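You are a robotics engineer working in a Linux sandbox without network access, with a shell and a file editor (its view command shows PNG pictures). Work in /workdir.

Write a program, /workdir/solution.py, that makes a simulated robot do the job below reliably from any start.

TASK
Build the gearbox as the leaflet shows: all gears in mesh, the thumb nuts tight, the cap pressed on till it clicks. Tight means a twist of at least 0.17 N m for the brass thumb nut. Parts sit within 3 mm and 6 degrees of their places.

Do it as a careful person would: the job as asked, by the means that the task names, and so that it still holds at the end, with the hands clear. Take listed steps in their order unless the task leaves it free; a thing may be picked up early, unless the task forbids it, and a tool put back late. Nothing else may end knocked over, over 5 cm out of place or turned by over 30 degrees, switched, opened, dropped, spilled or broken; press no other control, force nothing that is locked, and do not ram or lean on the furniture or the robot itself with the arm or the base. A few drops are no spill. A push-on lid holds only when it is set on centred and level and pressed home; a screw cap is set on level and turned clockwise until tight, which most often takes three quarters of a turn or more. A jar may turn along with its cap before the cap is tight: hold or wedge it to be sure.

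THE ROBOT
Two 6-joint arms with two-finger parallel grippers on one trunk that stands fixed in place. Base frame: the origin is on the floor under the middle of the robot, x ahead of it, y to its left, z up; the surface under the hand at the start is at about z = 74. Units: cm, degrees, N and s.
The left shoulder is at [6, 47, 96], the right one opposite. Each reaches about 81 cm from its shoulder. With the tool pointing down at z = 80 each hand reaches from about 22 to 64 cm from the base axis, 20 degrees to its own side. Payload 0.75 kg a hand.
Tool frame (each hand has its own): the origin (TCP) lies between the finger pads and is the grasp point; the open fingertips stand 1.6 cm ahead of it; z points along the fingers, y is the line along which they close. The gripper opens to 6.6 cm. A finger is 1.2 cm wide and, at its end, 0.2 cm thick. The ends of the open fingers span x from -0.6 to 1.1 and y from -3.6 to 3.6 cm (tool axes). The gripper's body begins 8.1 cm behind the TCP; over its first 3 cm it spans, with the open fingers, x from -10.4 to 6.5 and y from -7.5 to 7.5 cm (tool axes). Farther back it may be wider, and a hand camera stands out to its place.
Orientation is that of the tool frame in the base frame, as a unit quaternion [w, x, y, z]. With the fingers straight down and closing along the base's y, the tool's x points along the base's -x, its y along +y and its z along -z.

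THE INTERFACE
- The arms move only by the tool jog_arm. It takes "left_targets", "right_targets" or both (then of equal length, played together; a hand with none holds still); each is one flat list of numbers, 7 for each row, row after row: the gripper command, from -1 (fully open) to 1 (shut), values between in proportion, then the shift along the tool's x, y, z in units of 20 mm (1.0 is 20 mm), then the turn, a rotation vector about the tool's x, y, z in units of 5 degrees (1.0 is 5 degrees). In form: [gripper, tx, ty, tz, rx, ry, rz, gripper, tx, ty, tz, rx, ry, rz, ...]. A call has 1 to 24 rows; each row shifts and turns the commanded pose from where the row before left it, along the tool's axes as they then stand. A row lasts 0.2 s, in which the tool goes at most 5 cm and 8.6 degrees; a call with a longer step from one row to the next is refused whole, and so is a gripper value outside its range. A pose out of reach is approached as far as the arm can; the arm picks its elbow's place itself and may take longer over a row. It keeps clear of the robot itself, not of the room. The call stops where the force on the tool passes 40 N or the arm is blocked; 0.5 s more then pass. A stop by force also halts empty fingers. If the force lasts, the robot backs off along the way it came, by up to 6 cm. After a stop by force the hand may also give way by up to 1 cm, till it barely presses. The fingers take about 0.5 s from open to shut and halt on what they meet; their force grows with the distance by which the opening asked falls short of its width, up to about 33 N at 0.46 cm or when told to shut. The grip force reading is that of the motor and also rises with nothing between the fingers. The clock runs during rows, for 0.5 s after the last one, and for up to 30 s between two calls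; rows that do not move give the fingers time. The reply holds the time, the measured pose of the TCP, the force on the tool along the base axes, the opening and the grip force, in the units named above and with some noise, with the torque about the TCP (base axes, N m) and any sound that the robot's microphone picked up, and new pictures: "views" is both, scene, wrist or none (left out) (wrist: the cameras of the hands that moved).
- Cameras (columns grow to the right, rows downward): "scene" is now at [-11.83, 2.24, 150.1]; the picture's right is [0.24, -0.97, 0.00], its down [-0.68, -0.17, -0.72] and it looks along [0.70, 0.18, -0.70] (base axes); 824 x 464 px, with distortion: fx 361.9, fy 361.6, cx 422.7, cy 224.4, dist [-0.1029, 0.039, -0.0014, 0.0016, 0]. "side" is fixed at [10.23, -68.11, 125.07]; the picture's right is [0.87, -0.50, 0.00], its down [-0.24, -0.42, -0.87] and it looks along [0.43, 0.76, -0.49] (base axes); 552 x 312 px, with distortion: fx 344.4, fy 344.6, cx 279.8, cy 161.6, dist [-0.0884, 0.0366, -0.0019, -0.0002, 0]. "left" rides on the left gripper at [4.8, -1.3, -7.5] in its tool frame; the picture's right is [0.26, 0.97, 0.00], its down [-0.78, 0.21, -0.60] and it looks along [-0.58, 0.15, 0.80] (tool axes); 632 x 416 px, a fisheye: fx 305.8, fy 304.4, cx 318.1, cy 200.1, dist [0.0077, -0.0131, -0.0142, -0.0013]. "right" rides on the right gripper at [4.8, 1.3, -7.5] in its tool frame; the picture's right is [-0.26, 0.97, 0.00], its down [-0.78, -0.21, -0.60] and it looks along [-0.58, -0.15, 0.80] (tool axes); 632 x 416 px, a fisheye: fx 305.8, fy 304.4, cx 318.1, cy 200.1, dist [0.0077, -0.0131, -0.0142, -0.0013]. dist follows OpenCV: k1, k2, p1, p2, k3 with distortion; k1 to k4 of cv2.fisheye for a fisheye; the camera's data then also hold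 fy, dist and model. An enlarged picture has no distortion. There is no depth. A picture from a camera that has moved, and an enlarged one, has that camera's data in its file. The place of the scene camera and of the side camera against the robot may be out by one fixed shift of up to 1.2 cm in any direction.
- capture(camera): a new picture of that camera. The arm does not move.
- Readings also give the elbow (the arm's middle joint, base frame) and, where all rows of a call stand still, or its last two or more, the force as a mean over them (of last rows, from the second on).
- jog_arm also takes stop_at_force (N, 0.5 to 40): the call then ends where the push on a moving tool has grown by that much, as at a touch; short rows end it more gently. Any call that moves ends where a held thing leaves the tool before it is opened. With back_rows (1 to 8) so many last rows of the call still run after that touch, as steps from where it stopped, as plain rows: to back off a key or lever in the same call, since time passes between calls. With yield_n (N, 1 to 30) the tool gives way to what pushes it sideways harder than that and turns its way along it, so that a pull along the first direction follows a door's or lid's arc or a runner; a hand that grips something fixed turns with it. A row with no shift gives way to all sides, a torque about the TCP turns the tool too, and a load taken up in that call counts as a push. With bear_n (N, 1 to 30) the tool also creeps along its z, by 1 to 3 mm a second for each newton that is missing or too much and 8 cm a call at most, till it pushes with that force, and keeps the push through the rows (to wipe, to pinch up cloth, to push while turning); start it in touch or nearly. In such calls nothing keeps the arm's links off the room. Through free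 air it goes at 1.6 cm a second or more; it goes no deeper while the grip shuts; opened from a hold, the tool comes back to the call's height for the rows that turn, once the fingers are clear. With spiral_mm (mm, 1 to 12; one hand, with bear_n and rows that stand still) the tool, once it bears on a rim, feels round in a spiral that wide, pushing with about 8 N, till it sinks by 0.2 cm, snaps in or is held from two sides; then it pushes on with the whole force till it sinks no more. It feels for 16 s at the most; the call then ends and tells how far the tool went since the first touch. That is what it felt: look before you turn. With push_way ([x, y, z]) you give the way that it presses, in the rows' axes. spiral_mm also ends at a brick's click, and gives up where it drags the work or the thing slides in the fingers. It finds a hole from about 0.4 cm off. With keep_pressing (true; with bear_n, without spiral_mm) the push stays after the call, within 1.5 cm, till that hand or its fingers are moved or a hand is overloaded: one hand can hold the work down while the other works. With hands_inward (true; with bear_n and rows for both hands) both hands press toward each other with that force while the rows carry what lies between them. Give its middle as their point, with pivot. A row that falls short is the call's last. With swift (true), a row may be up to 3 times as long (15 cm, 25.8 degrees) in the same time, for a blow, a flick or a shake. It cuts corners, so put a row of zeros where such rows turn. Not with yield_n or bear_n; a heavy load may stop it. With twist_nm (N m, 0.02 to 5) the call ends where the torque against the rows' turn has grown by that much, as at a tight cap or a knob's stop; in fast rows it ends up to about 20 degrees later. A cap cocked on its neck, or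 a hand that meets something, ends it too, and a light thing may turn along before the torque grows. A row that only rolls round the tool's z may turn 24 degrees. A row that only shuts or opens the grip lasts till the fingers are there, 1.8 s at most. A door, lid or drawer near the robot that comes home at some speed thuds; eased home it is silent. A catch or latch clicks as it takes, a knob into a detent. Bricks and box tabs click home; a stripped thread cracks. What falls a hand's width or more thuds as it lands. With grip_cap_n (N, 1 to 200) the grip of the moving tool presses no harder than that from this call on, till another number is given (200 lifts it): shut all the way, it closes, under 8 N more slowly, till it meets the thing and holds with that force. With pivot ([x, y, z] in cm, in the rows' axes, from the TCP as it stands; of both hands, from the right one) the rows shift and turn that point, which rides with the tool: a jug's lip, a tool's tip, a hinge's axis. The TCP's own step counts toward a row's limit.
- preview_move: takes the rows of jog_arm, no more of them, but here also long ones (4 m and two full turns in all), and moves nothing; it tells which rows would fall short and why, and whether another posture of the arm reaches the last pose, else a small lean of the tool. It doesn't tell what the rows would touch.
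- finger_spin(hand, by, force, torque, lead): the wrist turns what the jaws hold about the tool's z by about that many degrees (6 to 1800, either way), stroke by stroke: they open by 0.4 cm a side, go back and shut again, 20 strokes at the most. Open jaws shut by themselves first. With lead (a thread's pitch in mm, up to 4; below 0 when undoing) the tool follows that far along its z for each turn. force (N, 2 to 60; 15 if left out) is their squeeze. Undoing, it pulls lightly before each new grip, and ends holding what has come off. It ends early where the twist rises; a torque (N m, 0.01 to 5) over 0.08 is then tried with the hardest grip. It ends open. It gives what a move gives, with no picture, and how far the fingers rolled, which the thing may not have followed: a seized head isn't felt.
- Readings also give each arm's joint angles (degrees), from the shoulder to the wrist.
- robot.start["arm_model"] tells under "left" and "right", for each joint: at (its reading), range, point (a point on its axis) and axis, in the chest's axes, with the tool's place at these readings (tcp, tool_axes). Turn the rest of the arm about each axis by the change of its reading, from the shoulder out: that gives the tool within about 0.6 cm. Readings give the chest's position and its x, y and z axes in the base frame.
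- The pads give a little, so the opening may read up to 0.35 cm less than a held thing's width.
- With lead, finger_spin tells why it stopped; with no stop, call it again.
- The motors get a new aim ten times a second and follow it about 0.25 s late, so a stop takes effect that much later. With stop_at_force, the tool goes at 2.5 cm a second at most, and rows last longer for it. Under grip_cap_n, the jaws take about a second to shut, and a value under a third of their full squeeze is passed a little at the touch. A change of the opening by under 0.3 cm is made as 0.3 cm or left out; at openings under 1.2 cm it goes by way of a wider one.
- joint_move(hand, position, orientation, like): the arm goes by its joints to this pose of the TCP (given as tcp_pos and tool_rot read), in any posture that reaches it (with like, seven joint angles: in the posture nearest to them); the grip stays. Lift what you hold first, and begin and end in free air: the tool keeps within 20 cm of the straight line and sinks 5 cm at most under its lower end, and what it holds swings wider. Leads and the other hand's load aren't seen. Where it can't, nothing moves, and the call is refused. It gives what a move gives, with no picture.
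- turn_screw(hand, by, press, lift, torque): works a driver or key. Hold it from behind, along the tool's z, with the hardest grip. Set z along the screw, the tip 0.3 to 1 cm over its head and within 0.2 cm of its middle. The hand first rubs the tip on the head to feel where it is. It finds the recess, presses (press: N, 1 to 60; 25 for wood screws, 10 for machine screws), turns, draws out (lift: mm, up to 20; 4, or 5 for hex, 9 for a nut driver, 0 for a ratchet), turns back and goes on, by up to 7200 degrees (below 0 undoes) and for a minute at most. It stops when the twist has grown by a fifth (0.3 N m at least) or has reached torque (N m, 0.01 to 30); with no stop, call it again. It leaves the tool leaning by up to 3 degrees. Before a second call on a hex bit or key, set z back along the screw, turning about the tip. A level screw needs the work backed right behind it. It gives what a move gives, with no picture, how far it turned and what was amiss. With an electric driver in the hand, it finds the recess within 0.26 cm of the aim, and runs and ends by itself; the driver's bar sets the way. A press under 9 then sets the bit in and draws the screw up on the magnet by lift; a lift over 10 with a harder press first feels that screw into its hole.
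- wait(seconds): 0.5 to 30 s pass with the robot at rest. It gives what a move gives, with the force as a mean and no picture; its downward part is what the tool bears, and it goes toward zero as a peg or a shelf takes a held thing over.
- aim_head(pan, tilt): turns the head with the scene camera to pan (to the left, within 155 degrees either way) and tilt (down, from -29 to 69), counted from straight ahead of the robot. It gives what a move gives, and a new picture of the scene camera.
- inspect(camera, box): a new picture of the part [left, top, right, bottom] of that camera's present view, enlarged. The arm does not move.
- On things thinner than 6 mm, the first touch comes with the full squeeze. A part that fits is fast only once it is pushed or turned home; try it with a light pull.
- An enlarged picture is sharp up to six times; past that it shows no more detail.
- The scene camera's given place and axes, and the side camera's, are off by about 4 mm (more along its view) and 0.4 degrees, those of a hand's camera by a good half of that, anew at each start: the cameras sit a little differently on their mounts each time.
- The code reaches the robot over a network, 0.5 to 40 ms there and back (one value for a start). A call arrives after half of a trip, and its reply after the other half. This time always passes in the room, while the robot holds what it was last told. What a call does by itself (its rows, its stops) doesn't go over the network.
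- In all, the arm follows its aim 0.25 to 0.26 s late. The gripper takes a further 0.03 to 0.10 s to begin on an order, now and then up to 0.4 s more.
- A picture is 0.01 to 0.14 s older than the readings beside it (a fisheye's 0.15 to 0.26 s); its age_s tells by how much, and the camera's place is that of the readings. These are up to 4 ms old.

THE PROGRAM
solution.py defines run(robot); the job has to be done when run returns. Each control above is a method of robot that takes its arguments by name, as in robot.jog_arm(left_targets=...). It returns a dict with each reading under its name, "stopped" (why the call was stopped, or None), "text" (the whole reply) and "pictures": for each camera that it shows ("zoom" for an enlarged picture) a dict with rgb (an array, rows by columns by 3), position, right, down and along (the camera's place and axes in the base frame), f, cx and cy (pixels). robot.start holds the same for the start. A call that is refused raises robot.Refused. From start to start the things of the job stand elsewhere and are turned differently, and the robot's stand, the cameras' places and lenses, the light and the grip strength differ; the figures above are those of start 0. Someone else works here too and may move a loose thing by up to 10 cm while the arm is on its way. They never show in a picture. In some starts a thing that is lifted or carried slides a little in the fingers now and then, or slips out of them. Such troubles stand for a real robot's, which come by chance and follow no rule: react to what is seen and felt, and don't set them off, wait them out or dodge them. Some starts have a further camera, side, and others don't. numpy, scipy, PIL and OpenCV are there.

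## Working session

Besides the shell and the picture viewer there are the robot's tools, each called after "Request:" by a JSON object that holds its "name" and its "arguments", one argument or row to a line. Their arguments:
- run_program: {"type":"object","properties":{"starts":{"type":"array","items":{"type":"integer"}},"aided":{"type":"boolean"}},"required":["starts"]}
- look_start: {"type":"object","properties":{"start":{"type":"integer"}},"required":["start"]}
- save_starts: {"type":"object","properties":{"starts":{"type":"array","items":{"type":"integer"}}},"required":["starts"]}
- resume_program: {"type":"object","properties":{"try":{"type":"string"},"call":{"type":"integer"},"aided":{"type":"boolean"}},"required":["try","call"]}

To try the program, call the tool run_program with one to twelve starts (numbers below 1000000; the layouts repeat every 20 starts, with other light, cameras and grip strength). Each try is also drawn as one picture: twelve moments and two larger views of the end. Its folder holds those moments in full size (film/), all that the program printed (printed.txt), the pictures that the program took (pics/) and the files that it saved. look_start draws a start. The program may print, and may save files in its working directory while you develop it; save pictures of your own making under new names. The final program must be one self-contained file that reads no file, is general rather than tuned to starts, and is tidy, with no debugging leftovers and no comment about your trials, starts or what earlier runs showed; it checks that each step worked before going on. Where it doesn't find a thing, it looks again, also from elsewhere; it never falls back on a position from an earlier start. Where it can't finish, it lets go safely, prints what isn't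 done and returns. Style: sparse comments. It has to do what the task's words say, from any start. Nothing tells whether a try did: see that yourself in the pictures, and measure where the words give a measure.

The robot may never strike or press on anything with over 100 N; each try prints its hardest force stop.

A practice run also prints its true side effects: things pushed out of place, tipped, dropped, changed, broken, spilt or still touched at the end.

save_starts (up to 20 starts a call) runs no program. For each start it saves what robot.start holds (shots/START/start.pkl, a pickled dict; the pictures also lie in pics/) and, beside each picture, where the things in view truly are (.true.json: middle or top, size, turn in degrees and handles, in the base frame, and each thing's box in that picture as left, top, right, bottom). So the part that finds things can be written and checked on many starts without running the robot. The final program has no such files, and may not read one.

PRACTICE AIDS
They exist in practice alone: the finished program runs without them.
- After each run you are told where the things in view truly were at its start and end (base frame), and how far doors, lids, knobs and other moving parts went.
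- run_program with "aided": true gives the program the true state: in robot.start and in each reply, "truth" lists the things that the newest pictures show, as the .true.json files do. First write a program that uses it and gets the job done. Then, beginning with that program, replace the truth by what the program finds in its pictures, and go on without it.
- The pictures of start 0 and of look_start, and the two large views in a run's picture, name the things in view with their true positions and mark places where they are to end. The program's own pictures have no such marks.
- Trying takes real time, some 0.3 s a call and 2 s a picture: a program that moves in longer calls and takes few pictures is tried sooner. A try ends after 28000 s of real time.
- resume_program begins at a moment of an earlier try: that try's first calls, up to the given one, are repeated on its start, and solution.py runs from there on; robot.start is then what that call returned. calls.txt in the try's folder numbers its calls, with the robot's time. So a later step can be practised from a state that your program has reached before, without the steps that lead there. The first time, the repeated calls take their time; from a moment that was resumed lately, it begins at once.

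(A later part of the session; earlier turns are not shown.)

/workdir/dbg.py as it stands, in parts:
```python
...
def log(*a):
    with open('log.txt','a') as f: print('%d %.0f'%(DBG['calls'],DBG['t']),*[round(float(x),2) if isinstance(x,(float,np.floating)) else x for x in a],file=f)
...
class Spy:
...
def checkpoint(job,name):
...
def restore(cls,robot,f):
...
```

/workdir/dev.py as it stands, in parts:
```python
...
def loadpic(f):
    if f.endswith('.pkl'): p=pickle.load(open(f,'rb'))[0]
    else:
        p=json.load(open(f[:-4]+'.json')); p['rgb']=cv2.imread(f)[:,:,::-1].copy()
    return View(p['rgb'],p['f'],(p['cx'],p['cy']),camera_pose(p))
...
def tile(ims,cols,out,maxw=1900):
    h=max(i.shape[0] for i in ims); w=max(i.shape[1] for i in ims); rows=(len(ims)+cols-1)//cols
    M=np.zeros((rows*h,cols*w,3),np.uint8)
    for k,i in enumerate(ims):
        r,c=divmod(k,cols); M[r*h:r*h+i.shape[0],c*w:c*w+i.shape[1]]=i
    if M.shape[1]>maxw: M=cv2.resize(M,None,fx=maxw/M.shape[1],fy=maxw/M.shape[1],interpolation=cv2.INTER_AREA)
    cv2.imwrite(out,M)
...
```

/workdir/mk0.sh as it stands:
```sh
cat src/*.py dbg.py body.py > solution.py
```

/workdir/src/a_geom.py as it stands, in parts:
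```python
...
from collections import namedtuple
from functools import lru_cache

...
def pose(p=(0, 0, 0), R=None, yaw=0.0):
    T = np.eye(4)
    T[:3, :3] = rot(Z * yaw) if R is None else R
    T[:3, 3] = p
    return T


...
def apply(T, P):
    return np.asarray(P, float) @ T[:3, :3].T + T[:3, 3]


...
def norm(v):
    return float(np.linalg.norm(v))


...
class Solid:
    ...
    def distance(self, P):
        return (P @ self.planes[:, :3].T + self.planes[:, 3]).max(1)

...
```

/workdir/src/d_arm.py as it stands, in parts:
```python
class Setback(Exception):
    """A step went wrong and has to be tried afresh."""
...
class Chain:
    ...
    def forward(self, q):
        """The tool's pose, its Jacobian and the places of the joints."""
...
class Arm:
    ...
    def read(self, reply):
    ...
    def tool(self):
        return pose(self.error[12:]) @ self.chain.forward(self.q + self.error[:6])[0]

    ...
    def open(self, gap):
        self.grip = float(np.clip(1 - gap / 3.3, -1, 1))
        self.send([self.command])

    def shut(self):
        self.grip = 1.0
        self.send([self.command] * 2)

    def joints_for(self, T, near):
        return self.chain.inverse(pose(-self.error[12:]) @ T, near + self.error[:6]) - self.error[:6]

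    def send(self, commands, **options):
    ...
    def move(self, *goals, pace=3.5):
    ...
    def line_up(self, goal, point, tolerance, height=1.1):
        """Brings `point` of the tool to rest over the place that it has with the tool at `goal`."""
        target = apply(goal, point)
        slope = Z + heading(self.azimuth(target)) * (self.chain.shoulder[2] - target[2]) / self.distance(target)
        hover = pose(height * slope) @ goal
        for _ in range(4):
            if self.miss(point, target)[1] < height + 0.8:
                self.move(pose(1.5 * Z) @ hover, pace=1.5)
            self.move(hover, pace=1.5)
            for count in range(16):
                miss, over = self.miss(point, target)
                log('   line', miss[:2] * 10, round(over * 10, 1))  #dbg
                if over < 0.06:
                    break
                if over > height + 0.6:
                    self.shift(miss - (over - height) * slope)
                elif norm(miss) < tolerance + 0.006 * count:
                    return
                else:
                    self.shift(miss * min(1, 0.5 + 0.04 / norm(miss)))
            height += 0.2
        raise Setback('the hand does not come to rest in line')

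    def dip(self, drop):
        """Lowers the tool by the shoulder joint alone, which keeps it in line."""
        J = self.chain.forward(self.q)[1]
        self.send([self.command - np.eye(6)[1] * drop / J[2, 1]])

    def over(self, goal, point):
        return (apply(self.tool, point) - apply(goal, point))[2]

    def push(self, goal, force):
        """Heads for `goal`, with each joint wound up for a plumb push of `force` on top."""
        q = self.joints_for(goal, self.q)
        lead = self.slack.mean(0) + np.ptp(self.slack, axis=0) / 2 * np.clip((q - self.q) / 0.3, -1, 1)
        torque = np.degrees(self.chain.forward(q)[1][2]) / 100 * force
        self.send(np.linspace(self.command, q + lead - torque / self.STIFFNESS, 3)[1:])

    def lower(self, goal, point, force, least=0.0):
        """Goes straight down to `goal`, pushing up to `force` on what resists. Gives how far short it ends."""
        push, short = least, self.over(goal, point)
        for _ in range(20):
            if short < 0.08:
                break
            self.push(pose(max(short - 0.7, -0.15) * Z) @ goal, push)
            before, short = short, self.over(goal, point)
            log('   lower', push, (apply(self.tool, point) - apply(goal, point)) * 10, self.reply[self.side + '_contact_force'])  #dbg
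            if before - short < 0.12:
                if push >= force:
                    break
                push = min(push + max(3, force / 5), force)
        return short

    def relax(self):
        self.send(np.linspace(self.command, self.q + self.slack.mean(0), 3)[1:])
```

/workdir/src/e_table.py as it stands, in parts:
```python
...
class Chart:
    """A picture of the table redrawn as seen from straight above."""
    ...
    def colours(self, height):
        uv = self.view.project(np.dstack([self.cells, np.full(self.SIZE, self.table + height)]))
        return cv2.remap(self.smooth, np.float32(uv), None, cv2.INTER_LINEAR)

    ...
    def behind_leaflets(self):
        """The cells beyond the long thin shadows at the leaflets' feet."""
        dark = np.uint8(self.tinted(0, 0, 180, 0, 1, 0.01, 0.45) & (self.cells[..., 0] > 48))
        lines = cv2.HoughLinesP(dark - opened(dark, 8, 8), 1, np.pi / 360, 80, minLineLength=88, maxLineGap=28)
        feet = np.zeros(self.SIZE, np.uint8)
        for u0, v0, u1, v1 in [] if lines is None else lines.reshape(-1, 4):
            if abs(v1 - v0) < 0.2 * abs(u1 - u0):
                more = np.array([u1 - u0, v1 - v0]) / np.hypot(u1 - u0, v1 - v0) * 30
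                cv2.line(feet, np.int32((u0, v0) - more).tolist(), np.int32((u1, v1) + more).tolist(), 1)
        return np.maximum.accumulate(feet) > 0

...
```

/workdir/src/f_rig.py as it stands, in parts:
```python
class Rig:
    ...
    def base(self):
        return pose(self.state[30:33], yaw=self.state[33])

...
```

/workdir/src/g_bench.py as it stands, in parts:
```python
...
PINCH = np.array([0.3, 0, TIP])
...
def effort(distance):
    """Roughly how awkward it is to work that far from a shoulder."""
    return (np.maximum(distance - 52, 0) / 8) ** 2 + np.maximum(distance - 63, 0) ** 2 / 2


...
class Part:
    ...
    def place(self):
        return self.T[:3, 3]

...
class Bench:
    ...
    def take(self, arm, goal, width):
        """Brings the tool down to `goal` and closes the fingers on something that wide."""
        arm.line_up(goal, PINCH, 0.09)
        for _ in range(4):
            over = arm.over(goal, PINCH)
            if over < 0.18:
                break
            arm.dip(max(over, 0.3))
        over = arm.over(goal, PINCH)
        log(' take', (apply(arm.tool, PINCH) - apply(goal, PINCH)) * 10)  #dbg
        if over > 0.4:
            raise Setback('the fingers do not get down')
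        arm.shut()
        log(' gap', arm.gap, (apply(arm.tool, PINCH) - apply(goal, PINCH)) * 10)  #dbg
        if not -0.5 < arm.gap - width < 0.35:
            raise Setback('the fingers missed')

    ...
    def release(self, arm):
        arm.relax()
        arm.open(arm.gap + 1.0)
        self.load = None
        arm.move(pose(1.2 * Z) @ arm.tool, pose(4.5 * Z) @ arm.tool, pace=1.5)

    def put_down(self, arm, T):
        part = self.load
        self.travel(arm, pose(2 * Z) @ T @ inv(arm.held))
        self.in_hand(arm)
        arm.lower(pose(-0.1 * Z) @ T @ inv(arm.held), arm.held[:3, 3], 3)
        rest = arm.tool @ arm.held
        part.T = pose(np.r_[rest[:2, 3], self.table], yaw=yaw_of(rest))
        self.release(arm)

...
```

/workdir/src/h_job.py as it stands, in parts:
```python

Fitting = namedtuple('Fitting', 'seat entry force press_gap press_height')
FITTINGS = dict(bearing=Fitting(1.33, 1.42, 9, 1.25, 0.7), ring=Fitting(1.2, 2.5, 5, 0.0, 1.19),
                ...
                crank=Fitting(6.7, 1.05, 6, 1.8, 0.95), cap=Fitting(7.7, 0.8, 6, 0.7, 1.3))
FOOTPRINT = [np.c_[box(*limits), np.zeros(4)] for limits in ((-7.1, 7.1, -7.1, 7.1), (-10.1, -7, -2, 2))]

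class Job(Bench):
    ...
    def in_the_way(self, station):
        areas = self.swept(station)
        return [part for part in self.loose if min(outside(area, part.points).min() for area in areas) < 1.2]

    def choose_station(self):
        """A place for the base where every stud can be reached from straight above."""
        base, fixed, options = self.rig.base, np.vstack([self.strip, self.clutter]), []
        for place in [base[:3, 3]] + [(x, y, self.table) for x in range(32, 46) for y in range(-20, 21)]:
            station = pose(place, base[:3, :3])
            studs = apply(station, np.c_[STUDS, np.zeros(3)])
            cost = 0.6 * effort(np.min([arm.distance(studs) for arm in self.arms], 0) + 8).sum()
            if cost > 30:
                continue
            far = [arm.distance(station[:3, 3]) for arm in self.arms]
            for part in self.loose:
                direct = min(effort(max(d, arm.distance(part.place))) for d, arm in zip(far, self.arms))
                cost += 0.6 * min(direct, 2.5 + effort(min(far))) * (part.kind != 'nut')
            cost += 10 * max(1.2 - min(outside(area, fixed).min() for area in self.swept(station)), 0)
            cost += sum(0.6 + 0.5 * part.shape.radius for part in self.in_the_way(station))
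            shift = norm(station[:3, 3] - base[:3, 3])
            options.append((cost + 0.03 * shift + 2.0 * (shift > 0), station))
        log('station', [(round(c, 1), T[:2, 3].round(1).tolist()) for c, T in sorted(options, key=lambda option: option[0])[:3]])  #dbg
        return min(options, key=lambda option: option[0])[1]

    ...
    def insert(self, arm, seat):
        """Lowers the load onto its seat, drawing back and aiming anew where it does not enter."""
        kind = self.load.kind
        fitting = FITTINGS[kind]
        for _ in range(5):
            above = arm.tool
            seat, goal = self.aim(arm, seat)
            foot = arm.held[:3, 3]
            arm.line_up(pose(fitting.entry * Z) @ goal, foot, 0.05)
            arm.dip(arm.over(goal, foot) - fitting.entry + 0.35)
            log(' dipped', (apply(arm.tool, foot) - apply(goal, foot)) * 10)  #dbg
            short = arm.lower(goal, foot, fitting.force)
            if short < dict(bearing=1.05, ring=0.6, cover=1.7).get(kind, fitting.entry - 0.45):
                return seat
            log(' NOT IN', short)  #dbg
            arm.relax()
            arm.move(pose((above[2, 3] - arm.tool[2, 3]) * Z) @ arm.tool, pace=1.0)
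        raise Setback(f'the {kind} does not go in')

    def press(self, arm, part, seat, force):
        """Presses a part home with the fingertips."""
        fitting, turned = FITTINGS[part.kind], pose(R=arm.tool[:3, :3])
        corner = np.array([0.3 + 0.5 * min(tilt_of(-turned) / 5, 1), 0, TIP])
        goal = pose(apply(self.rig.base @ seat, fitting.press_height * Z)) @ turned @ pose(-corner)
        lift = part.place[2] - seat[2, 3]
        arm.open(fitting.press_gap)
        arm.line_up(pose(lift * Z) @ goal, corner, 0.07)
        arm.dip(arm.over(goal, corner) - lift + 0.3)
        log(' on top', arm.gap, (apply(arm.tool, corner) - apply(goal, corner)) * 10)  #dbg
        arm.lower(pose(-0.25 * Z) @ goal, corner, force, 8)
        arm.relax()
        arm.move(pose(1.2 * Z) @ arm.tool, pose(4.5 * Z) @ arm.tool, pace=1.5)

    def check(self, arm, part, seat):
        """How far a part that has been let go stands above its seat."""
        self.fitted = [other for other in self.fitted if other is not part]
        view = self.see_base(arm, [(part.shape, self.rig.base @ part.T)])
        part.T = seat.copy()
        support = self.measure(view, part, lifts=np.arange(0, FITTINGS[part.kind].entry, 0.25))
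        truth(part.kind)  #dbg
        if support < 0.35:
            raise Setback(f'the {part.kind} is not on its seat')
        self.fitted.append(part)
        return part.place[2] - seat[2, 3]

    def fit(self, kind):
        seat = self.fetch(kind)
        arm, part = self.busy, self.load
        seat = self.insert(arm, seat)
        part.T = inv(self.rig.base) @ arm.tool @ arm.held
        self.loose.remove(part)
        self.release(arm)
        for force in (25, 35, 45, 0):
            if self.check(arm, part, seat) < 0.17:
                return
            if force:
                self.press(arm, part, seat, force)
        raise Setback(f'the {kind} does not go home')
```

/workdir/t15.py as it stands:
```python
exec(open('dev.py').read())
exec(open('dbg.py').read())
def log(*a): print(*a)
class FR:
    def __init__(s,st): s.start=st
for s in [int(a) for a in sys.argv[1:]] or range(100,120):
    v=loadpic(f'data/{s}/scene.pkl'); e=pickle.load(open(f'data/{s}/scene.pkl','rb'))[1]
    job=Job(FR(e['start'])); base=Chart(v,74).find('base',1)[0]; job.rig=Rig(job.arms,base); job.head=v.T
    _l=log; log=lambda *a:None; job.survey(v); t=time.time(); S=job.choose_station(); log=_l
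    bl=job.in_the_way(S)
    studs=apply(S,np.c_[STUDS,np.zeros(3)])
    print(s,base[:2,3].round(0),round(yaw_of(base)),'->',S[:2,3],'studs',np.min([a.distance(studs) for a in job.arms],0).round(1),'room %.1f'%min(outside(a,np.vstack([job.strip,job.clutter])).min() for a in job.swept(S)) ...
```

View /workdir/v/a.png

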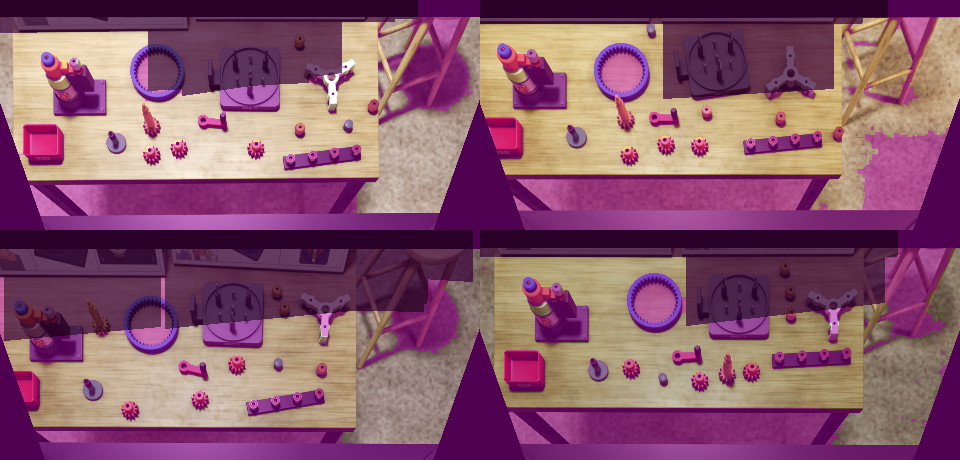

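```bash
cd /workdir; sed -i 's/1, np.pi \/ 360, 80, minLineLength=88, maxLineGap=28)/1, np.pi \/ 360, 60, minLineLength=72, maxLineGap=5)/' src/e_table.py; cat > t16.py <<'EOF'
exec(open('dev.py').read())
ims=[]
for s in range(100,120):
    v=loadpic(f'data/{s}/scene.pkl')
    ch=Chart(v,74)
    im=ch.colours(0)[:,:,::-1].copy(); im[ch.leaflet]=im[ch.leaflet]*.5+(0,100,0); ims.append(im[::-1,::-1].copy())
tile(ims,4,'v/a.png',1700)
EOF
python t16.py
```

```text
(no output)
```

View /workdir/v/a.png

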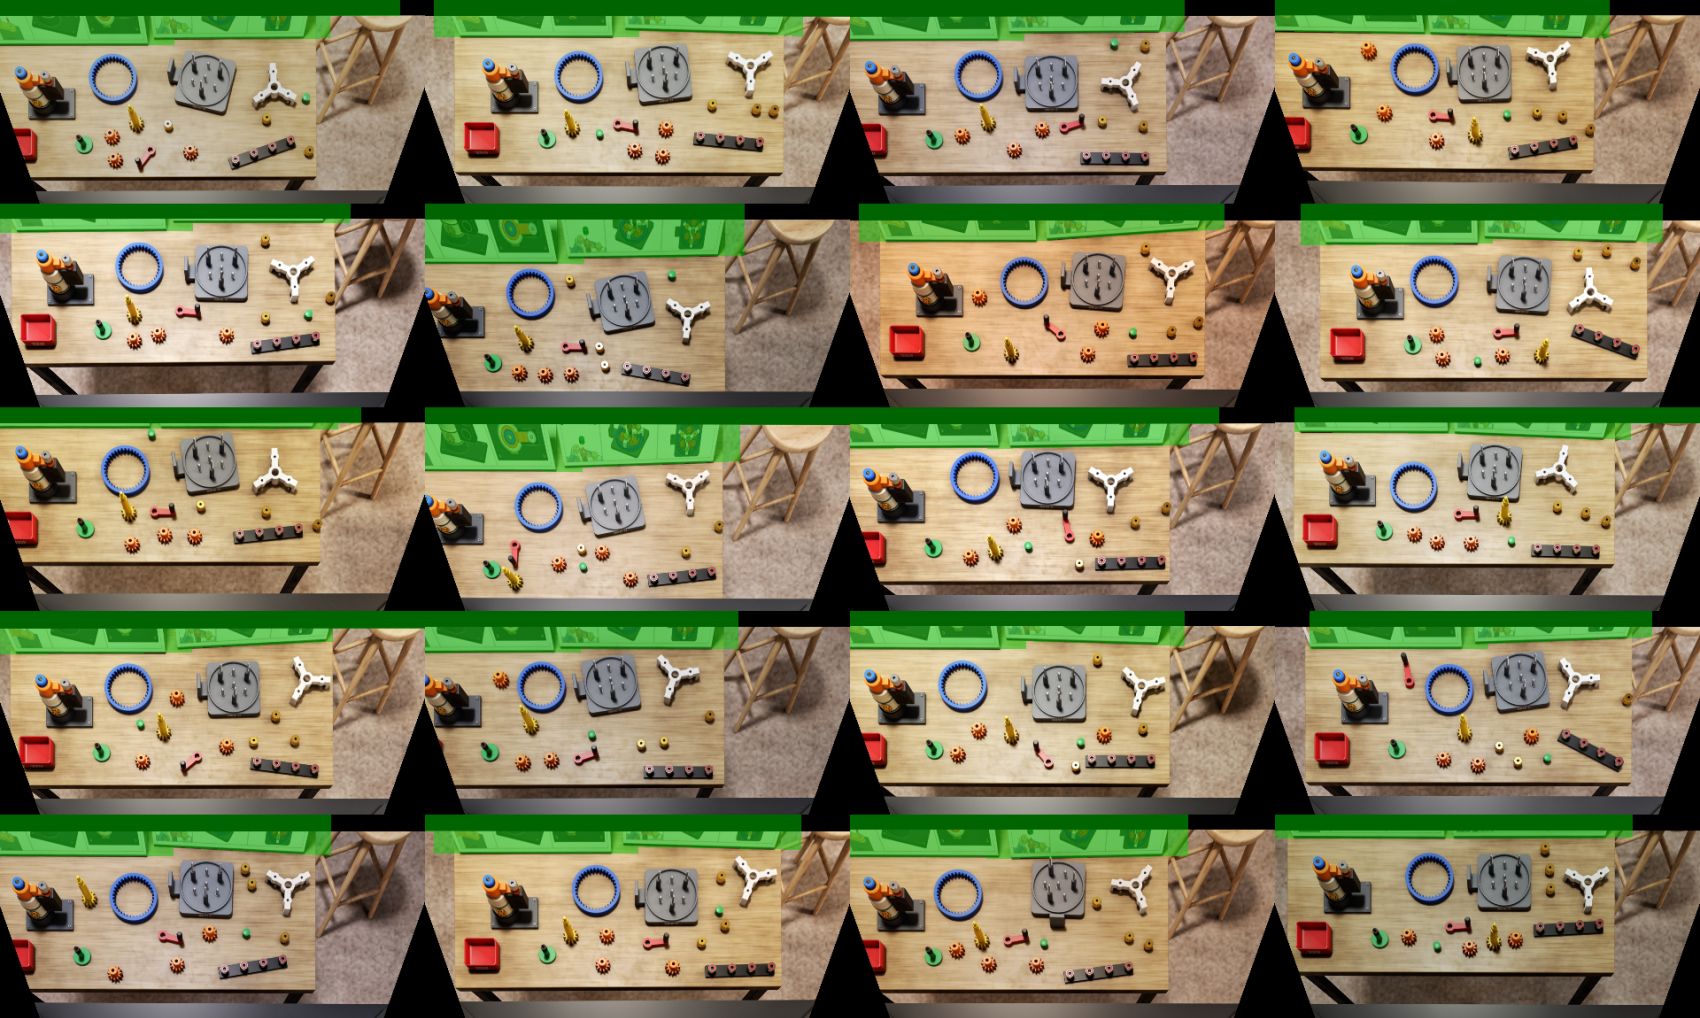

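```bash
cd /workdir; python - <<'EOF'
s=open('src/h_job.py').read()
s=s.replace("cost = 0.6 * effort(np.min([arm.distance(studs) for arm in self.arms], 0) + 8).sum()","cost = 0.5 * effort(np.min([arm.distance(studs) for arm in self.arms], 0) + 7).sum()")
s=s.replace("cost += 0.6 * min(direct,","cost += 0.4 * min(direct,")
s=s.replace("cost += sum(0.6 + 0.5 * part.shape.radius for part in self.in_the_way(station))","cost += sum(1.2 + 0.5 * part.shape.radius for part in self.in_the_way(station)) + 3 * max(front + 6 - place[0], 0)")
s=s.replace("        for place in [base[:3, 3]] +","        front = self.chart.cells[self.top][:, 0].min()\n        for place in [base[:3, 3]] +")
s=s.replace("cost + 0.03 * shift + 2.0","cost + 0.08 * shift + 2.0")
open('src/h_job.py','w').write(s)
EOF
sh mk0.sh; python t15.py 2>&1 | sed 's/np.float64//g' | cut -c1-230
```

```text
100 [52.  2.] -104 -> [34.  4.] studs [55.3 50.5 48.3] room 1.9 [('planet', [([42.0, 33.0], (1.0))]), ('nut', [([46.0, 18.0], (1.2))])] 1.0s
101 [53. -7.] -83 -> [ 45. -10.] studs [53.4 57.6 50.5] room 1.3 [('planet', [([51.0, -22.0], (0.8))])] 1.0s
102 [51.  3.] -90 -> [36.  5.] studs [55.8 50.  49.3] room 2.1 [('crank', [([31.0, 22.0], (1.8))]), ('planet', [([31.0, 22.0], (0.2))]), ('planet', [([31.0, 22.0], (0.5))])] 1.0s
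103 [53.  1.] -89 -> [44. -8.] studs [53.6 58.5 51.5] room 2.2 [('cap', [([30.0, 0.0], (0.6))]), ('nut', [([47.0, -24.0], (2.0))])] 1.0s
104 [55. -3.] -91 -> [40.  0.] studs [56.4 56.5 55.6] room 2.8 [('crank', [([46.0, 15.0], (2.4))]), ('planet', [([49.0, -16.0], (1.2))])] 1.0s
105 [47.  3.] -79 -> [45. 12.] studs [56.6 50.9 50. ] room 4.8 [('nut', [([40.0, 37.0], (1.8))])] 1.0s
106 [ 52. -10.] -95 -> [ 43. -10.] studs [51.1 56.5 49.7] room 3.1 [('planet', [([44.0, -23.0], (0.4))])] 1.0s
107 [ 51. -10.] -94 -> [ 43. -13.] studs [49.2 54.3 47.4] room 3.2 [('crank', [([47.0, -42.0], (1.1))])] 1.0s
108 [58.  1.] -82 -> [40.  9.] studs [55.2 49.3 48.8] room 2.6 [('crank', [([47.0, -27.0], (74.6))]), ('planet', [([46.0, 29.0], (1.8))]), ('planet', [([46.0, 29.0], (1.6))]), ('nut', [([46.0, 29.0], (2.7))])] 1.0s
109 [47.  6.] -79 -> [38. -1.] studs [55.2 55.2 53.1] room 2.5 [('planet', [([35.0, 28.0], (1.4))])] 1.0s
110 [53.  4.] -92 -> [36.  5.] studs [55.8 50.2 49.1] room 2.5 [('crank', [([41.0, 29.0], (1.6))]), ('planet', [([41.0, 22.0], (0.2))]), ('cap', [([41.0, 21.0], (0.3))])] 0.9s
111 [57. -2.] -94 -> [39.  0.] studs [55.5 56.1 54.8] room 3.9 [('sun', [([43.0, -14.0], (1.2))]), ('crank', [([63.0, 15.0], (13.3))]), ('planet', [([44.0, 14.0], (1.8))]), ('cap', [([43.0, -14.0], (0.7))])] 1.0s
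112 [53. -6.] -88 -> [35.  0.] studs [53.5 53.2 53. ] room 1.4 [('crank', [([44.0, -30.0], (1.7))]), ('planet', [([44.0, -28.0], (0.8))]), ('nut', [([39.0, -17.0], (2.2))])] 1.0s
113 [53.  7.] -81 -> [44. 11.] studs [56.5 50.9 49.9] room 2.9 [('cap', [([32.0, 6.0], (0.3))])] 0.9s
114 [51.  1.] -90 -> [ 43. -10.] studs [51.4 56.4 49.4] room 1.4 [('planet', [([45.0, -29.0], (0.5))]), ('cap', [([46.0, -27.0], (0.6))])] 0.9s
115 [54. -9.] -82 -> [ 42. -10.] studs [51.2 55.5 48.4] room 1.5 [('planet', [([29.0, -23.0], (0.4))]), ('nut', [([28.0, -4.0], (1.3))])] 1.0s
116 [53.  2.] -92 -> [35.  8.] studs [52.8 47.2 46.1] room 1.2 [('crank', [([39.0, 28.0], (0.6))]), ('planet', [([38.0, 25.0], (1.2))]), ('planet', [([38.0, 25.0], (0.4))])] 1.0s
117 [51. -9.] -90 -> [36. -5.] studs [50.  55.8 49.3] room 5.4 [('crank', [([41.0, -33.0], (0.9))]), ('planet', [([40.0, -32.0], (0.6))])] 1.0s
118 [53.  1.] -2 -> [ 45. -20.] studs [51.6 45.9 45. ] room -1.0 [('cover', []), ('nut', [([35.0, -9.0], (2.3))]), ('nut', [([35.0, -9.0], (1.8))]), ('nut', [([34.0, -25.0], (1.3))])] 1.0s
119 [55. -5.] -90 -> [41.  0.] studs [57.  57.1 56.2] room 2.3 [('sun', [([47.0, 24.0], (2.3))]), ('crank', [([47.0, 24.0], (2.3))]), ('planet', [([49.0, -22.0], (2.0))]), ('planet', [([47.0, 24.0], (1.4))])] 1.0s
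```

Request:
{"name": "resume_program", "arguments": {
  "try": "019_start105",
  "call": 43,
  "aided": true
}}

```text
start 105: the program ran to its end; ended at 128 s after 71 calls; force stops 1, the hardest at 44 N; side effects: gb bearing0 is still touched; picture: runs/024_start105/film.png
truly, at the start (base frame, cm): gearbox base middle [46.5, 4.8, 76.9], turned -79.0 degrees; skate bearing middle [28.3, 2.7, 75.5], turned -100.0 degrees; skate bearing middle [27.3, -2.6, 75.5], turned -100.0 degrees; skate bearing middle [26.4, -7.9, 75.5], turned -100.0 degrees; skate bearing middle [25.4, -13.2, 75.5], turned -100.0 degrees; ring gear middle [49.1, 29.8, 74.6], turned 5.0 degrees; planet gear middle [27.0, 32.9, 75.1], turned -46.0 degrees; planet gear middle [26.5, 25.7, 75.1], turned -102.0 degrees; planet gear middle [26.7, 18.5, 75.1], turned -90.0 degrees; sun gear middle [35.4, 31.1, 77.6], turned 40.0 degrees; three-armed cover middle [43.0, -15.1, 75.1], turned 26.0 degrees; hand crank middle [34.3, 17.7, 75.7], turned -92.0 degrees; brass thumb nut middle [52.5, 18.7, 74.8], turned -65.0 degrees; brass thumb nut middle [28.8, 9.0, 74.8], turned 90.0 degrees; brass thumb nut middle [34.0, 10.5, 74.8], turned -117.0 degrees; shaft cap middle [54.3, -9.7, 74.7], turned 152.0 degrees
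truly, at the end (base frame, cm): gearbox base middle [39.8, 1.4, 76.9], turned -79.0 degrees; skate bearing middle [38.9, -3.4, 75.7], turned -139.0 degrees; skate bearing middle [27.2, -3.1, 75.5], turned -100.0 degrees; skate bearing middle [26.3, -8.4, 75.5], turned -100.0 degrees; skate bearing middle [25.4, -13.7, 75.5], turned -100.0 degrees; ring gear middle [49.1, 29.8, 74.6], turned 5.0 degrees; planet gear middle [27.0, 32.9, 75.1], turned -46.0 degrees; planet gear middle [26.5, 25.7, 75.1], turned -102.0 degrees; planet gear middle [26.7, 18.5, 75.1], turned -90.0 degrees; sun gear middle [35.4, 31.1, 77.6], turned 40.0 degrees; three-armed cover middle [43.0, -15.1, 75.1], turned 26.0 degrees; hand crank middle [34.3, 17.7, 75.7], turned -92.0 degrees; brass thumb nut middle [52.5, 18.7, 74.8], turned -65.0 degrees; brass thumb nut middle [28.8, 9.0, 74.8], turned 90.0 degrees; brass thumb nut middle [34.0, 10.5, 74.8], turned -117.0 degrees; shaft cap middle [54.3, -9.7, 74.7], turned 152.0 degrees
```

```bash
cd /workdir; grep -v "TRUE skate bearing \[2\|   line" runs/024_start105/log.txt | cut -c1-220
```

```text
43 0 station [(np.float64(8.7), [40.0, 0.0]), (np.float64(9.2), [40.0, 1.0]), (np.float64(9.3), [45.0, 12.0])]
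43 0 DRAG 0.69 left lean 14.0 width 1.29 [-6.33 -3.2   0.  ]
43 0  travel right [ 20. -40. 105.] level 88.7
44 54  travel left [42.15  2.45 83.52] level 83.5
47 59  base 0.73 [-0.02  0.    0.05]
52 64  take [-0.67 -0.27  0.27]
53 65  gap 1.23 [-0.53 -0.1   0.15]
61 73  base 0.67 [ 0.06 -0.19  0.36]
61 73 station [(np.float64(7.4), [39.6, -0.3]), (np.float64(9.3), [39.0, 1.0]), (np.float64(9.3), [40.0, 6.0])]
61 73   TRUE gearbox base [39.8, 1.4, 76.9] -79.0 tilt 0 [74.0, 79.8]
61 73 PICK bearing [27.92  2.4  75.3 ] cost 0.44 right lean 7.0 stretch 51.98 52.99
61 73  travel left [ 20.  40. 105.] level 81.1
62 80  travel right [27.99  2.47 81.53] level 81.5
65 85  spot bearing 0.77 [ 0.04  0.11 -0.09 -0.01  0.04  0.  ]
73 91  take [-0.04 -0.72  1.76]
74 92  gap 2.1 [ 0.33 -1.02  1.53]
75 94  travel right [38.53 -3.69 81.12] level 83.3
78 97  hand bearing 0.77 2.1 [-0.06 -0.01 -0.02  0.39  0.    0.42]
80 98  base 0.72 [0.04 0.06 0.06]
86 103  dipped [ 0.55  0.59 15.09]
87 104    lower 0.0 [ 0.88 -0.29  8.8 ] [4.7, 4.4, 9.1]
88 104    lower 0.0 [ 0.93 -0.17  8.71] [-9.1, -12.2, 12.3]
89 106    lower 3.0 [1.65 0.12 7.25] [-6.8, -10.0, 15.5]
90 106    lower 3.0 [ 2.1  -0.02  6.1 ] [-9.5, -15.3, 15.3]
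91 107    lower 6.0 [ 2.48 -0.04  3.12] [-5.8, -10.4, 16.0]
92 108    lower 6.0 [2.42 0.07 2.93] [-1.7, -5.2, 16.1]
93 109    lower 9.0 [2.22 0.06 1.19] [-4.4, -7.1, 16.2]
94 110    lower 9.0 [ 2.03 -0.17  0.33] [-4.8, -7.9, 15.2]
99 114  base 0.73 [ 0.03  0.01 -0.01]
99 114  measure bearing 0.45 [ 0.01  0.    0.83 -0.09  0.3  -0.  ]
99 114   TRUE skate bearing [38.9, -3.4, 76.5] -139.0 tilt 5 [76.0, 77.0]
106 121  on top 1.26 [ 0.24  0.06 11.36]
107 122    lower 8 [-1.39 -0.98  7.81] [5.0, 7.5, 18.3]
108 123    lower 8 [-1.   -0.83  5.5 ] [-11.8, -17.1, 21.4]
109 124    lower 8 [-0.97 -0.71  1.95] [-16.0, -21.5, 21.7]
110 124    lower 8 [-0.7  -0.71  1.06] [2.6, 4.0, 23.4]
111 125    lower 13.0 [-0.7  -0.71  1.06] [-8.7, -10.7, 24.7]
112 126    lower 18.0 [-0.76 -0.35  1.02] [-7.8, -11.2, 27.8]
113 127    lower 23.0 [-0.65 -0.35  0.92] [-7.8, -10.3, 34.6]
114 128   STOPPED jog_arm stopped in row 2 (right hand): the force on the tool passed its limit at 44 N (the readings are from after the stop); the commanded pose is now the measured one
114 128   TEXT ['stops so far: 1, the hardest at 44 N']
114 128 SETBACK stopped in row 2 (right hand): the force on the tool passed its limit at 44 N (the readings are from after the stop); the commanded pose is now the measured one
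```

```bash
cd /workdir; python - <<'EOF'
s=open('src/h_job.py').read()
i=s.index("Fitting = "); j=s.index("FOOTPRINT")
s=s[:i]+'''# The seat's height on the base; over it, where a part meets its guide, counts as entered and is let go;
# the opening and the height on the part for pressing it home.
Fitting = namedtuple('Fitting', 'seat entry entered release press_gap press_height')
FITTINGS = dict(bearing=Fitting(1.33, 1.42, 1.05, 0.75, 1.25, 0.7), ring=Fitting(1.2, 2.5, 0.6, 0, 0.0, 1.19),
                planet=Fitting(1.3, 1.15, 0.8, 0, 1.2, 2.3), sun=Fitting(1.3, 1.2, 0.8, 0, 0.0, 7.2),
                cover=Fitting(2.37, 3.05, 1.7, 0, 2.6, 2.2), nut=Fitting(4.57, 1.25, 1.1, 0.9, 0, 0),
                crank=Fitting(6.7, 1.05, 0.6, 0, 1.8, 0.95), cap=Fitting(7.7, 0.8, 0.55, 0.3, 0.7, 1.3))
'''+s[j:]
s=s.replace('''            short = arm.lower(goal, foot, fitting.force)
            if short < dict(bearing=1.05, ring=0.6, cover=1.7).get(kind, fitting.entry - 0.45):
                return seat
            log(' NOT IN', short)  #dbg
''','''            arm.lower(pose(fitting.release * Z) @ goal, foot, 3)
            if arm.over(goal, foot) < fitting.entered:
                return seat
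            log(' NOT IN')  #dbg
''')
s=s.replace("def press(self, arm, part, seat, force):","def press(self, arm, part, seat, beyond):")
s=s.replace("arm.lower(pose(-0.25 * Z) @ goal, corner, force, 8)","arm.lower(pose(-beyond * Z) @ goal, corner, 26, 5)")
s=s.replace('''        for force in (25, 35, 45, 0):
            if self.check(arm, part, seat) < 0.17:
                return
            if force:
                self.press(arm, part, seat, force)
        raise Setback(f'the {kind} does not go home')
''','''        for beyond in (-0.05, 0.3, 0.5):
            if self.check(arm, part, seat) < 0.17:
                return
            self.press(arm, part, seat, beyond)
        if self.check(arm, part, seat) > 0.25:
            raise Setback(f'the {kind} does not go home')
''')
open('src/h_job.py','w').write(s)
s=open('src/d_arm.py').read()
s=s.replace('''            if before - short < 0.12:
                if push >= force:
                    break
                push = min(push + max(3, force / 5), force)
''','''            if before - short < 0.12:
                if push >= force or self.reply[self.side + '_contact_force'][2] > 35:
                    break
                push = min(push + 3, force)
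''')
open('src/d_arm.py','w').write(s)
EOF
cat > body.py <<'EOF'
def run(robot):
    robot=Spy(robot); job=restore(Job,robot,'/workdir/runs/024_start105/cp_0061_dragged.pkl')
    try:
        for kind in ['bearing']*4+['ring']+['planet']*3+['sun','cover']:
            job.fit(kind); checkpoint(job,kind)
    except Setback as e: log('SETBACK',e)
EOF
sh mk0.sh
```

```text
(no output)
```

Request:
{"name": "resume_program", "arguments": {
  "try": "024_start105",
  "call": 61,
  "aided": true
}}

```text
start 105: the program ran to its end; ended at 279 s after 212 calls; force stops 1, the hardest at 40 N; side effects: gb bearing3 is still touched; picture: runs/025_start105/film.png
truly, at the start (base frame, cm): gearbox base middle [46.5, 4.8, 76.9], turned -79.0 degrees; skate bearing middle [28.3, 2.7, 75.5], turned -100.0 degrees; skate bearing middle [27.3, -2.6, 75.5], turned -100.0 degrees; skate bearing middle [26.4, -7.9, 75.5], turned -100.0 degrees; skate bearing middle [25.4, -13.2, 75.5], turned -100.0 degrees; ring gear middle [49.1, 29.8, 74.6], turned 5.0 degrees; planet gear middle [27.0, 32.9, 75.1], turned -46.0 degrees; planet gear middle [26.5, 25.7, 75.1], turned -102.0 degrees; planet gear middle [26.7, 18.5, 75.1], turned -90.0 degrees; sun gear middle [35.4, 31.1, 77.6], turned 40.0 degrees; three-armed cover middle [43.0, -15.1, 75.1], turned 26.0 degrees; hand crank middle [34.3, 17.7, 75.7], turned -92.0 degrees; brass thumb nut middle [52.5, 18.7, 74.8], turned -65.0 degrees; brass thumb nut middle [28.8, 9.0, 74.8], turned 90.0 degrees; brass thumb nut middle [34.0, 10.5, 74.8], turned -117.0 degrees; shaft cap middle [54.3, -9.7, 74.7], turned 152.0 degrees
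truly, at the end (base frame, cm): gearbox base middle [39.7, 1.4, 76.9], turned -78.0 degrees; skate bearing middle [38.9, -3.4, 75.9], turned -148.0 degrees; skate bearing middle [37.6, 2.7, 75.8], turned -137.0 degrees; skate bearing middle [43.5, 0.7, 75.8], turned -57.0 degrees; skate bearing middle [40.1, 0.0, 76.7], turned 161.0 degrees; ring gear middle [49.1, 29.8, 74.6], turned 5.0 degrees; planet gear middle [27.0, 32.9, 75.1], turned -46.0 degrees; planet gear middle [26.5, 25.7, 75.1], turned -102.0 degrees; planet gear middle [26.7, 18.5, 75.1], turned -90.0 degrees; sun gear middle [35.4, 31.1, 77.6], turned 40.0 degrees; three-armed cover middle [43.0, -15.1, 75.1], turned 26.0 degrees; hand crank middle [34.3, 17.7, 75.7], turned -92.0 degrees; brass thumb nut middle [52.5, 18.7, 74.8], turned -65.0 degrees; brass thumb nut middle [28.8, 9.0, 74.8], turned 90.0 degrees; brass thumb nut middle [34.0, 10.5, 74.8], turned -117.0 degrees; shaft cap middle [54.3, -9.7, 74.7], turned 152.0 degrees
```

```bash
cd /workdir; grep -v "   line\| travel" runs/025_start105/log.txt | awk '!/TRUE skate/ || !seen[$5$6$7$8$9]++' | cut -c1-150
```

```text
61 0 PICK bearing [27.92  2.4  75.3 ] cost 0.44 right lean 7.0 stretch 51.98 52.99
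65 83  spot bearing 0.78 [ 0.04  0.1  -0.09 -0.    0.04  0.  ]
73 89  take [-1.59 -1.82 -1.88]
74 90  gap 2.1 [-1.37 -1.22 -1.96]
78 95  hand bearing 0.76 2.1 [-0.04 -0.01 -0.02  0.36 -0.02  0.4 ]
80 96  base 0.7 [0.06 0.06 0.04]
87 101  dipped [ 0.71  0.98 16.11]
88 102    lower 0.0 [ 0.61 -0.34  2.26] [6.1, 7.2, 7.6]
89 103    lower 0.0 [ 0.68 -0.14  1.65] [-9.6, -14.3, 9.6]
90 104    lower 3.0 [0.76 0.01 1.36] [-7.7, -11.6, 12.9]
95 108  base 0.74 [ 0.   -0.01 -0.04]
95 108  measure bearing 0.82 [ 0.02  0.02  0.95 -0.47  0.52 -0.  ]
95 108   TRUE skate bearing [38.9, -3.4, 76.7] -148.0 tilt 1 [76.3, 77.1]
98 112  on top 1.29 [1.91 2.87 9.46]
99 113    lower 5 [2.39 2.57 8.32] [12.0, 13.3, 6.5]
100 114    lower 8 [1.93 2.39 7.8 ] [0.0, 0.2, 16.8]
101 115    lower 11 [1.86 2.39 6.92] [-5.4, -5.7, 18.5]
102 116    lower 14 [2.21 2.49 5.56] [1.2, 1.6, 19.4]
103 116    lower 14 [1.83 2.4  3.63] [1.3, 0.4, 20.4]
104 117    lower 14 [1.83 2.39 3.54] [-1.3, -2.2, 19.6]
105 118    lower 17 [1.8  2.45 3.18] [0.0, -0.3, 22.1]
106 119    lower 20 [1.62 2.44 1.76] [4.8, 4.6, 23.2]
107 120    lower 20 [1.61 2.43 1.58] [3.3, 5.7, 23.1]
108 121    lower 23 [1.74 2.53 0.74] [8.5, 10.7, 24.0]
112 124  base 0.74 [ 0.01 -0.02 -0.  ]
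112 124  measure bearing 0.86 [ 0.05  0.    0.08 -0.4   1.09 -0.  ]
112 124   TRUE skate bearing [38.9, -3.4, 75.9] -148.0 tilt 1 [75.5, 76.2]
112 124 PICK bearing [26.98 -2.91 75.3 ] cost 0.55 left lean 7.0 stretch 52.04 53.62
116 134  spot bearing 0.75 [-0.13 -0.27 -0.17  0.03 -0.    0.  ]
125 141  take [-1.53  1.81 -2.68]
126 142  gap 2.07 [-1.48  1.8  -3.23]
130 146  hand bearing 0.75 2.07 [-0.02  0.02 -0.04 -0.13 -0.16 -0.49]
132 147  base 0.65 [-0.01 -0.01  0.04]
142 155  dipped [ 1.51 -0.99 17.84]
143 156    lower 0.0 [-0.43  0.19  4.  ] [4.6, -5.6, 2.6]
144 157    lower 0.0 [ 0.51 -1.71  1.85] [-2.8, 3.1, 9.5]
145 158    lower 0.0 [ 0.22 -1.72  1.29] [0.4, -1.4, 8.0]
146 159    lower 3.0 [ 0.15 -1.68  0.89] [1.6, -1.7, 9.4]
151 163  base 0.68 [-0.01  0.03 -0.1 ]
151 163  measure bearing 0.74 [ 0.03 -0.03  0.88  1.11  0.35  0.  ]
151 163   TRUE skate bearing [37.7, 2.7, 76.6] -134.0 tilt 0 [76.3, 77.0]
161 172  on top 1.26 [ 1.08 -0.64 12.99]
162 172    lower 5 [-0.08  1.26  5.44] [8.4, -9.1, 15.5]
163 173    lower 5 [ 1.59 -0.62  3.  ] [-11.2, 18.7, 15.6]
164 174    lower 5 [ 1.34 -0.2  -0.09] [3.0, -1.8, 9.8]
168 177  base 0.69 [-0.   -0.03 -0.05]
168 177  measure bearing 0.82 [ 0.01 -0.01  0.07 -0.42  0.18 -0.  ]
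168 177   TRUE skate bearing [37.6, 2.7, 75.8] -137.0 tilt 5 [75.4, 76.3]
168 177 PICK bearing [26.06 -8.23 75.3 ] cost 0.85 left lean 20.0 stretch 53.11 52.61
171 181  spot bearing 0.8 [-0.25 -0.2  -0.21  0.03  0.01 -0.  ]
180 188  take [-0.4   0.57 -1.02]
181 190  gap 2.07 [-0.6   0.84 -1.55]
185 194  hand bearing 0.84 2.07 [-0.06  0.02 -0.03 -0.2  -0.07 -1.17]
187 194  base 0.62 [-0.02 -0.01  0.13]
198 204  dipped [-0.16 -1.07 18.02]
199 205    lower 0.0 [-0.28 -0.4   4.09] [2.4, -5.1, 4.4]
200 206    lower 0.0 [ 0.69 -1.01  2.79] [-1.2, 0.6, 8.1]
201 206    lower 0.0 [ 0.88 -1.24  2.63] [-4.6, 5.5, 7.5]
202 207    lower 3.0 [ 1.09 -1.06  1.21] [2.3, -2.7, 11.6]
203 208    lower 3.0 [ 1.08 -1.07  1.21] [-1.6, 1.8, 7.5]
208 212  base 0.65 [0.   0.02 0.06]
208 212  measure bearing 0.75 [ 0.   -0.02  0.96  0.46 -0.07 -0.  ]
208 212   TRUE skate bearing [43.5, 0.7, 76.7] -58.0 tilt 1 [76.3, 77.0]
216 220  on top 1.29 [ 1.13 -1.91 15.38]
217 221    lower 5 [-0.88  0.36  6.97] [3.5, -3.5, 12.8]
218 222    lower 5 [ 0.83 -1.54  5.56] [-11.8, 12.8, 16.0]
219 223    lower 5 [ 1.27 -2.18  5.22] [1.4, -1.7, 16.0]
220 224    lower 8 [ 0.95 -1.72  2.06] [3.5, -5.2, 14.2]
221 225    lower 8 [ 0.98 -1.63  1.93] [-1.0, 0.4, 14.6]
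222 226    lower 11 [ 0.82 -1.6   0.07] [11.3, -15.3, 13.5]
226 229  base 0.68 [-0.01  0.01 -0.06]
226 229  measure bearing 0.65 [ 0.    0.    0.12 -0.25  0.1   0.  ]
226 229   TRUE skate bearing [43.5, 0.7, 75.8] -57.0 tilt 3 [75.4, 76.2]
226 229 PICK bearing [ 25.14 -13.54  75.3 ] cost 1.71 right lean 14.0 stretch 36.43 53.38
230 239  spot bearing 0.77 [-0.23  0.15 -0.17 -0.01  0.    0.  ]
237 245  take [-0.46 -1.92 -1.04]
238 246  gap 2.07 [-0.83 -2.32 -1.78]
242 252  hand bearing 0.78 2.07 [-0.04 -0.02 -0.    0.25 -0.3  -0.04]
244 253  base 0.67 [0.05 0.01 0.04]
250 258  dipped [-1.03 -0.4  14.86]
251 259    lower 0.0 [1.66 1.   2.23] [2.3, 4.7, 11.2]
252 260    lower 0.0 [2.01 1.23 1.53] [1.9, 1.7, 8.8]
253 261    lower 3.0 [2.06 1.22 1.48] [4.7, 7.4, 10.1]
258 265  base 0.68 [ 0.01 -0.01 -0.09]
258 265  measure bearing 0.46 [ 0.01  0.    1.14 -0.24  0.12 -0.  ]
258 265   TRUE skate bearing [40.1, 0.0, 76.8] 164.0 tilt 7 [76.3, 77.3]
265 271  on top 1.26 [ 0.66  0.21 11.5 ]
266 272    lower 5 [2.82 1.85 8.63] [7.9, 11.1, 7.8]
267 273    lower 5 [3.95 2.53 8.05] [-4.4, -7.6, 13.7]
268 274    lower 8 [3.96 2.55 7.87] [3.4, 3.6, 18.1]
269 275    lower 11 [3.95 2.56 7.87] [4.3, 3.5, 19.9]
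270 276    lower 14 [3.95 2.56 7.78] [7.1, 9.0, 22.8]
271 277    lower 17 [3.93 2.63 7.57] [10.0, 13.4, 27.8]
272 278    lower 20 [3.83 2.48 7.68] [-3.2, -5.6, 24.8]
273 279   STOPPED jog_arm stopped in row 2 (right hand): the force on the tool passed its limit at 40 N (the readings are from after the stop); the co
273 279   TEXT ['stops so far: 1, the hardest at 40 N']
273 279 SETBACK stopped in row 2 (right hand): the force on the tool passed its limit at 40 N (the readings are from after the stop); the commanded po
```

```bash
cd /workdir
python - <<'EOF'
s=open('src/d_arm.py').read()
i=s.index("    def dip(")
s=s[:i]+'''    def over(self, goal, point):
        return (apply(self.tool, point) - apply(goal, point))[2]

    def dip(self, goal, point, spare, beyond):
        """Lowers `point` to within `spare` of its height at `goal` by the shoulder alone, which keeps it in line."""
        middle, play = self.slack.mean(0), 0.2 * np.ptp(self.slack, axis=0)
        command = self.q + np.clip(self.command - self.q, middle - play, middle + play)
        command[1] = self.command[1]
        for _ in range(4):
            over = self.over(goal, point)
            if over < spare:
                break
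            command[1] -= max(over + beyond, 0.3) / self.chain.forward(self.q)[1][2, 1]
            self.send([command])
        log(' dip', (apply(self.tool, point) - apply(goal, point)) * 10)  #dbg
        return self.over(goal, point)

    def push(self, goal, force):
        """Heads for `goal`, with each joint wound up for a plumb push of `force` on top."""
        q = self.joints_for(goal, self.q)
        share = np.clip((q - self.q) / 0.4, -1, 1)
        share[1] = 1
        torque = np.degrees(self.chain.forward(q)[1][2]) / 100 * force
        command = q + self.slack.mean(0) + np.ptp(self.slack, axis=0) / 2 * share - torque / self.STIFFNESS
        self.send(np.linspace(self.command, command, 3)[1:])

    def lower(self, goal, point, force, stride=0.6, stray=1.0):
        """Goes straight down to `goal`, pushing up to `force` on what resists. Gives how far short it ends."""
        push, step, short = 0.0, stride, self.over(goal, point)
        for _ in range(24):
            if short < 0.08 or norm((apply(self.tool, point) - apply(goal, point))[:2]) > stray:
                break
            self.push(pose(max(short - step, -0.1) * Z) @ goal, push)
            before, short = short, self.over(goal, point)
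            log('   lower', push, (apply(self.tool, point) - apply(goal, point)) * 10, self.reply[self.side + '_contact_force'])  #dbg
            step = stride if before - short > 0.25 else 0.1
            if before - short < 0.1:
                if push >= force or self.reply[self.side + '_contact_force'][2] > 34:
                    break
                push = min(push + 3, force)
        return short

    def relax(self):
        self.send(np.linspace(self.command, self.q + self.slack.mean(0), 3)[1:])

    def rise(self, height):
        self.move(pose(1.2 * Z) @ self.tool, pose(height * Z) @ self.tool, pace=1.5)
'''
open('src/d_arm.py','w').write(s)
s=open('src/g_bench.py').read()
i=s.index("        for _ in range(4):\n            over = arm.over(goal, PINCH)"); j=s.index("        arm.shut()")
s=s[:i]+'''        if arm.dip(goal, PINCH, 0.2, -0.05) > 0.4:
            raise Setback('the fingers do not get down')
'''+s[j:]
s=s.replace("        arm.move(pose(1.2 * Z) @ arm.tool, pose(4.5 * Z) @ arm.tool, pace=1.5)","        arm.rise(4.5)")
s=s.replace("arm.held[:3, 3], 3)","arm.held[:3, 3], 6)")
open('src/g_bench.py','w').write(s)
s=open('src/h_job.py').read()
s=s.replace("Fitting(1.33, 1.42, 1.05, 0.75,","Fitting(1.33, 1.42, 1.15, 0.9,")
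i=s.index("            arm.dip(arm.over(goal, foot)"); j=s.index("            if arm.over(goal, foot) < fitting.entered")
s=s[:i]+'''            arm.dip(pose(fitting.entry * Z) @ goal, foot, 0.08, 0.25)
            arm.lower(pose(fitting.release * Z) @ goal, foot, 6)
'''+s[j:]
s=s.replace("            arm.move(pose((above[2, 3] - arm.tool[2, 3]) * Z) @ arm.tool, pace=1.0)","            arm.rise(above[2, 3] - arm.tool[2, 3])")
i=s.index("        arm.dip(arm.over(goal, corner)"); j=s.index("    def check(")
s=s[:i]+'''        arm.dip(pose(lift * Z) @ goal, corner, 0.1, 0.05)
        with suppress(Setback):
            if arm.lower(pose(-beyond * Z) @ goal, corner, 27, 0.15, 0.28) < 0.15:
                arm.push(goal, 18)
        log(' pressed', (apply(arm.tool, corner) - apply(goal, corner)) * 10)  #dbg
        arm.relax()
        arm.rise(4.5)

'''+s[j:]
s=s.replace("for beyond in (-0.05, 0.3, 0.5):","for beyond in (-0.05, 0, 0.1, 0.2, 0.3):")
open('src/h_job.py','w').write(s)
EOF
sed -i 's/^from functools import lru_cache/from contextlib import suppress\nfrom functools import lru_cache/' src/a_geom.py; sh mk0.sh
```

```text
(no output)
```

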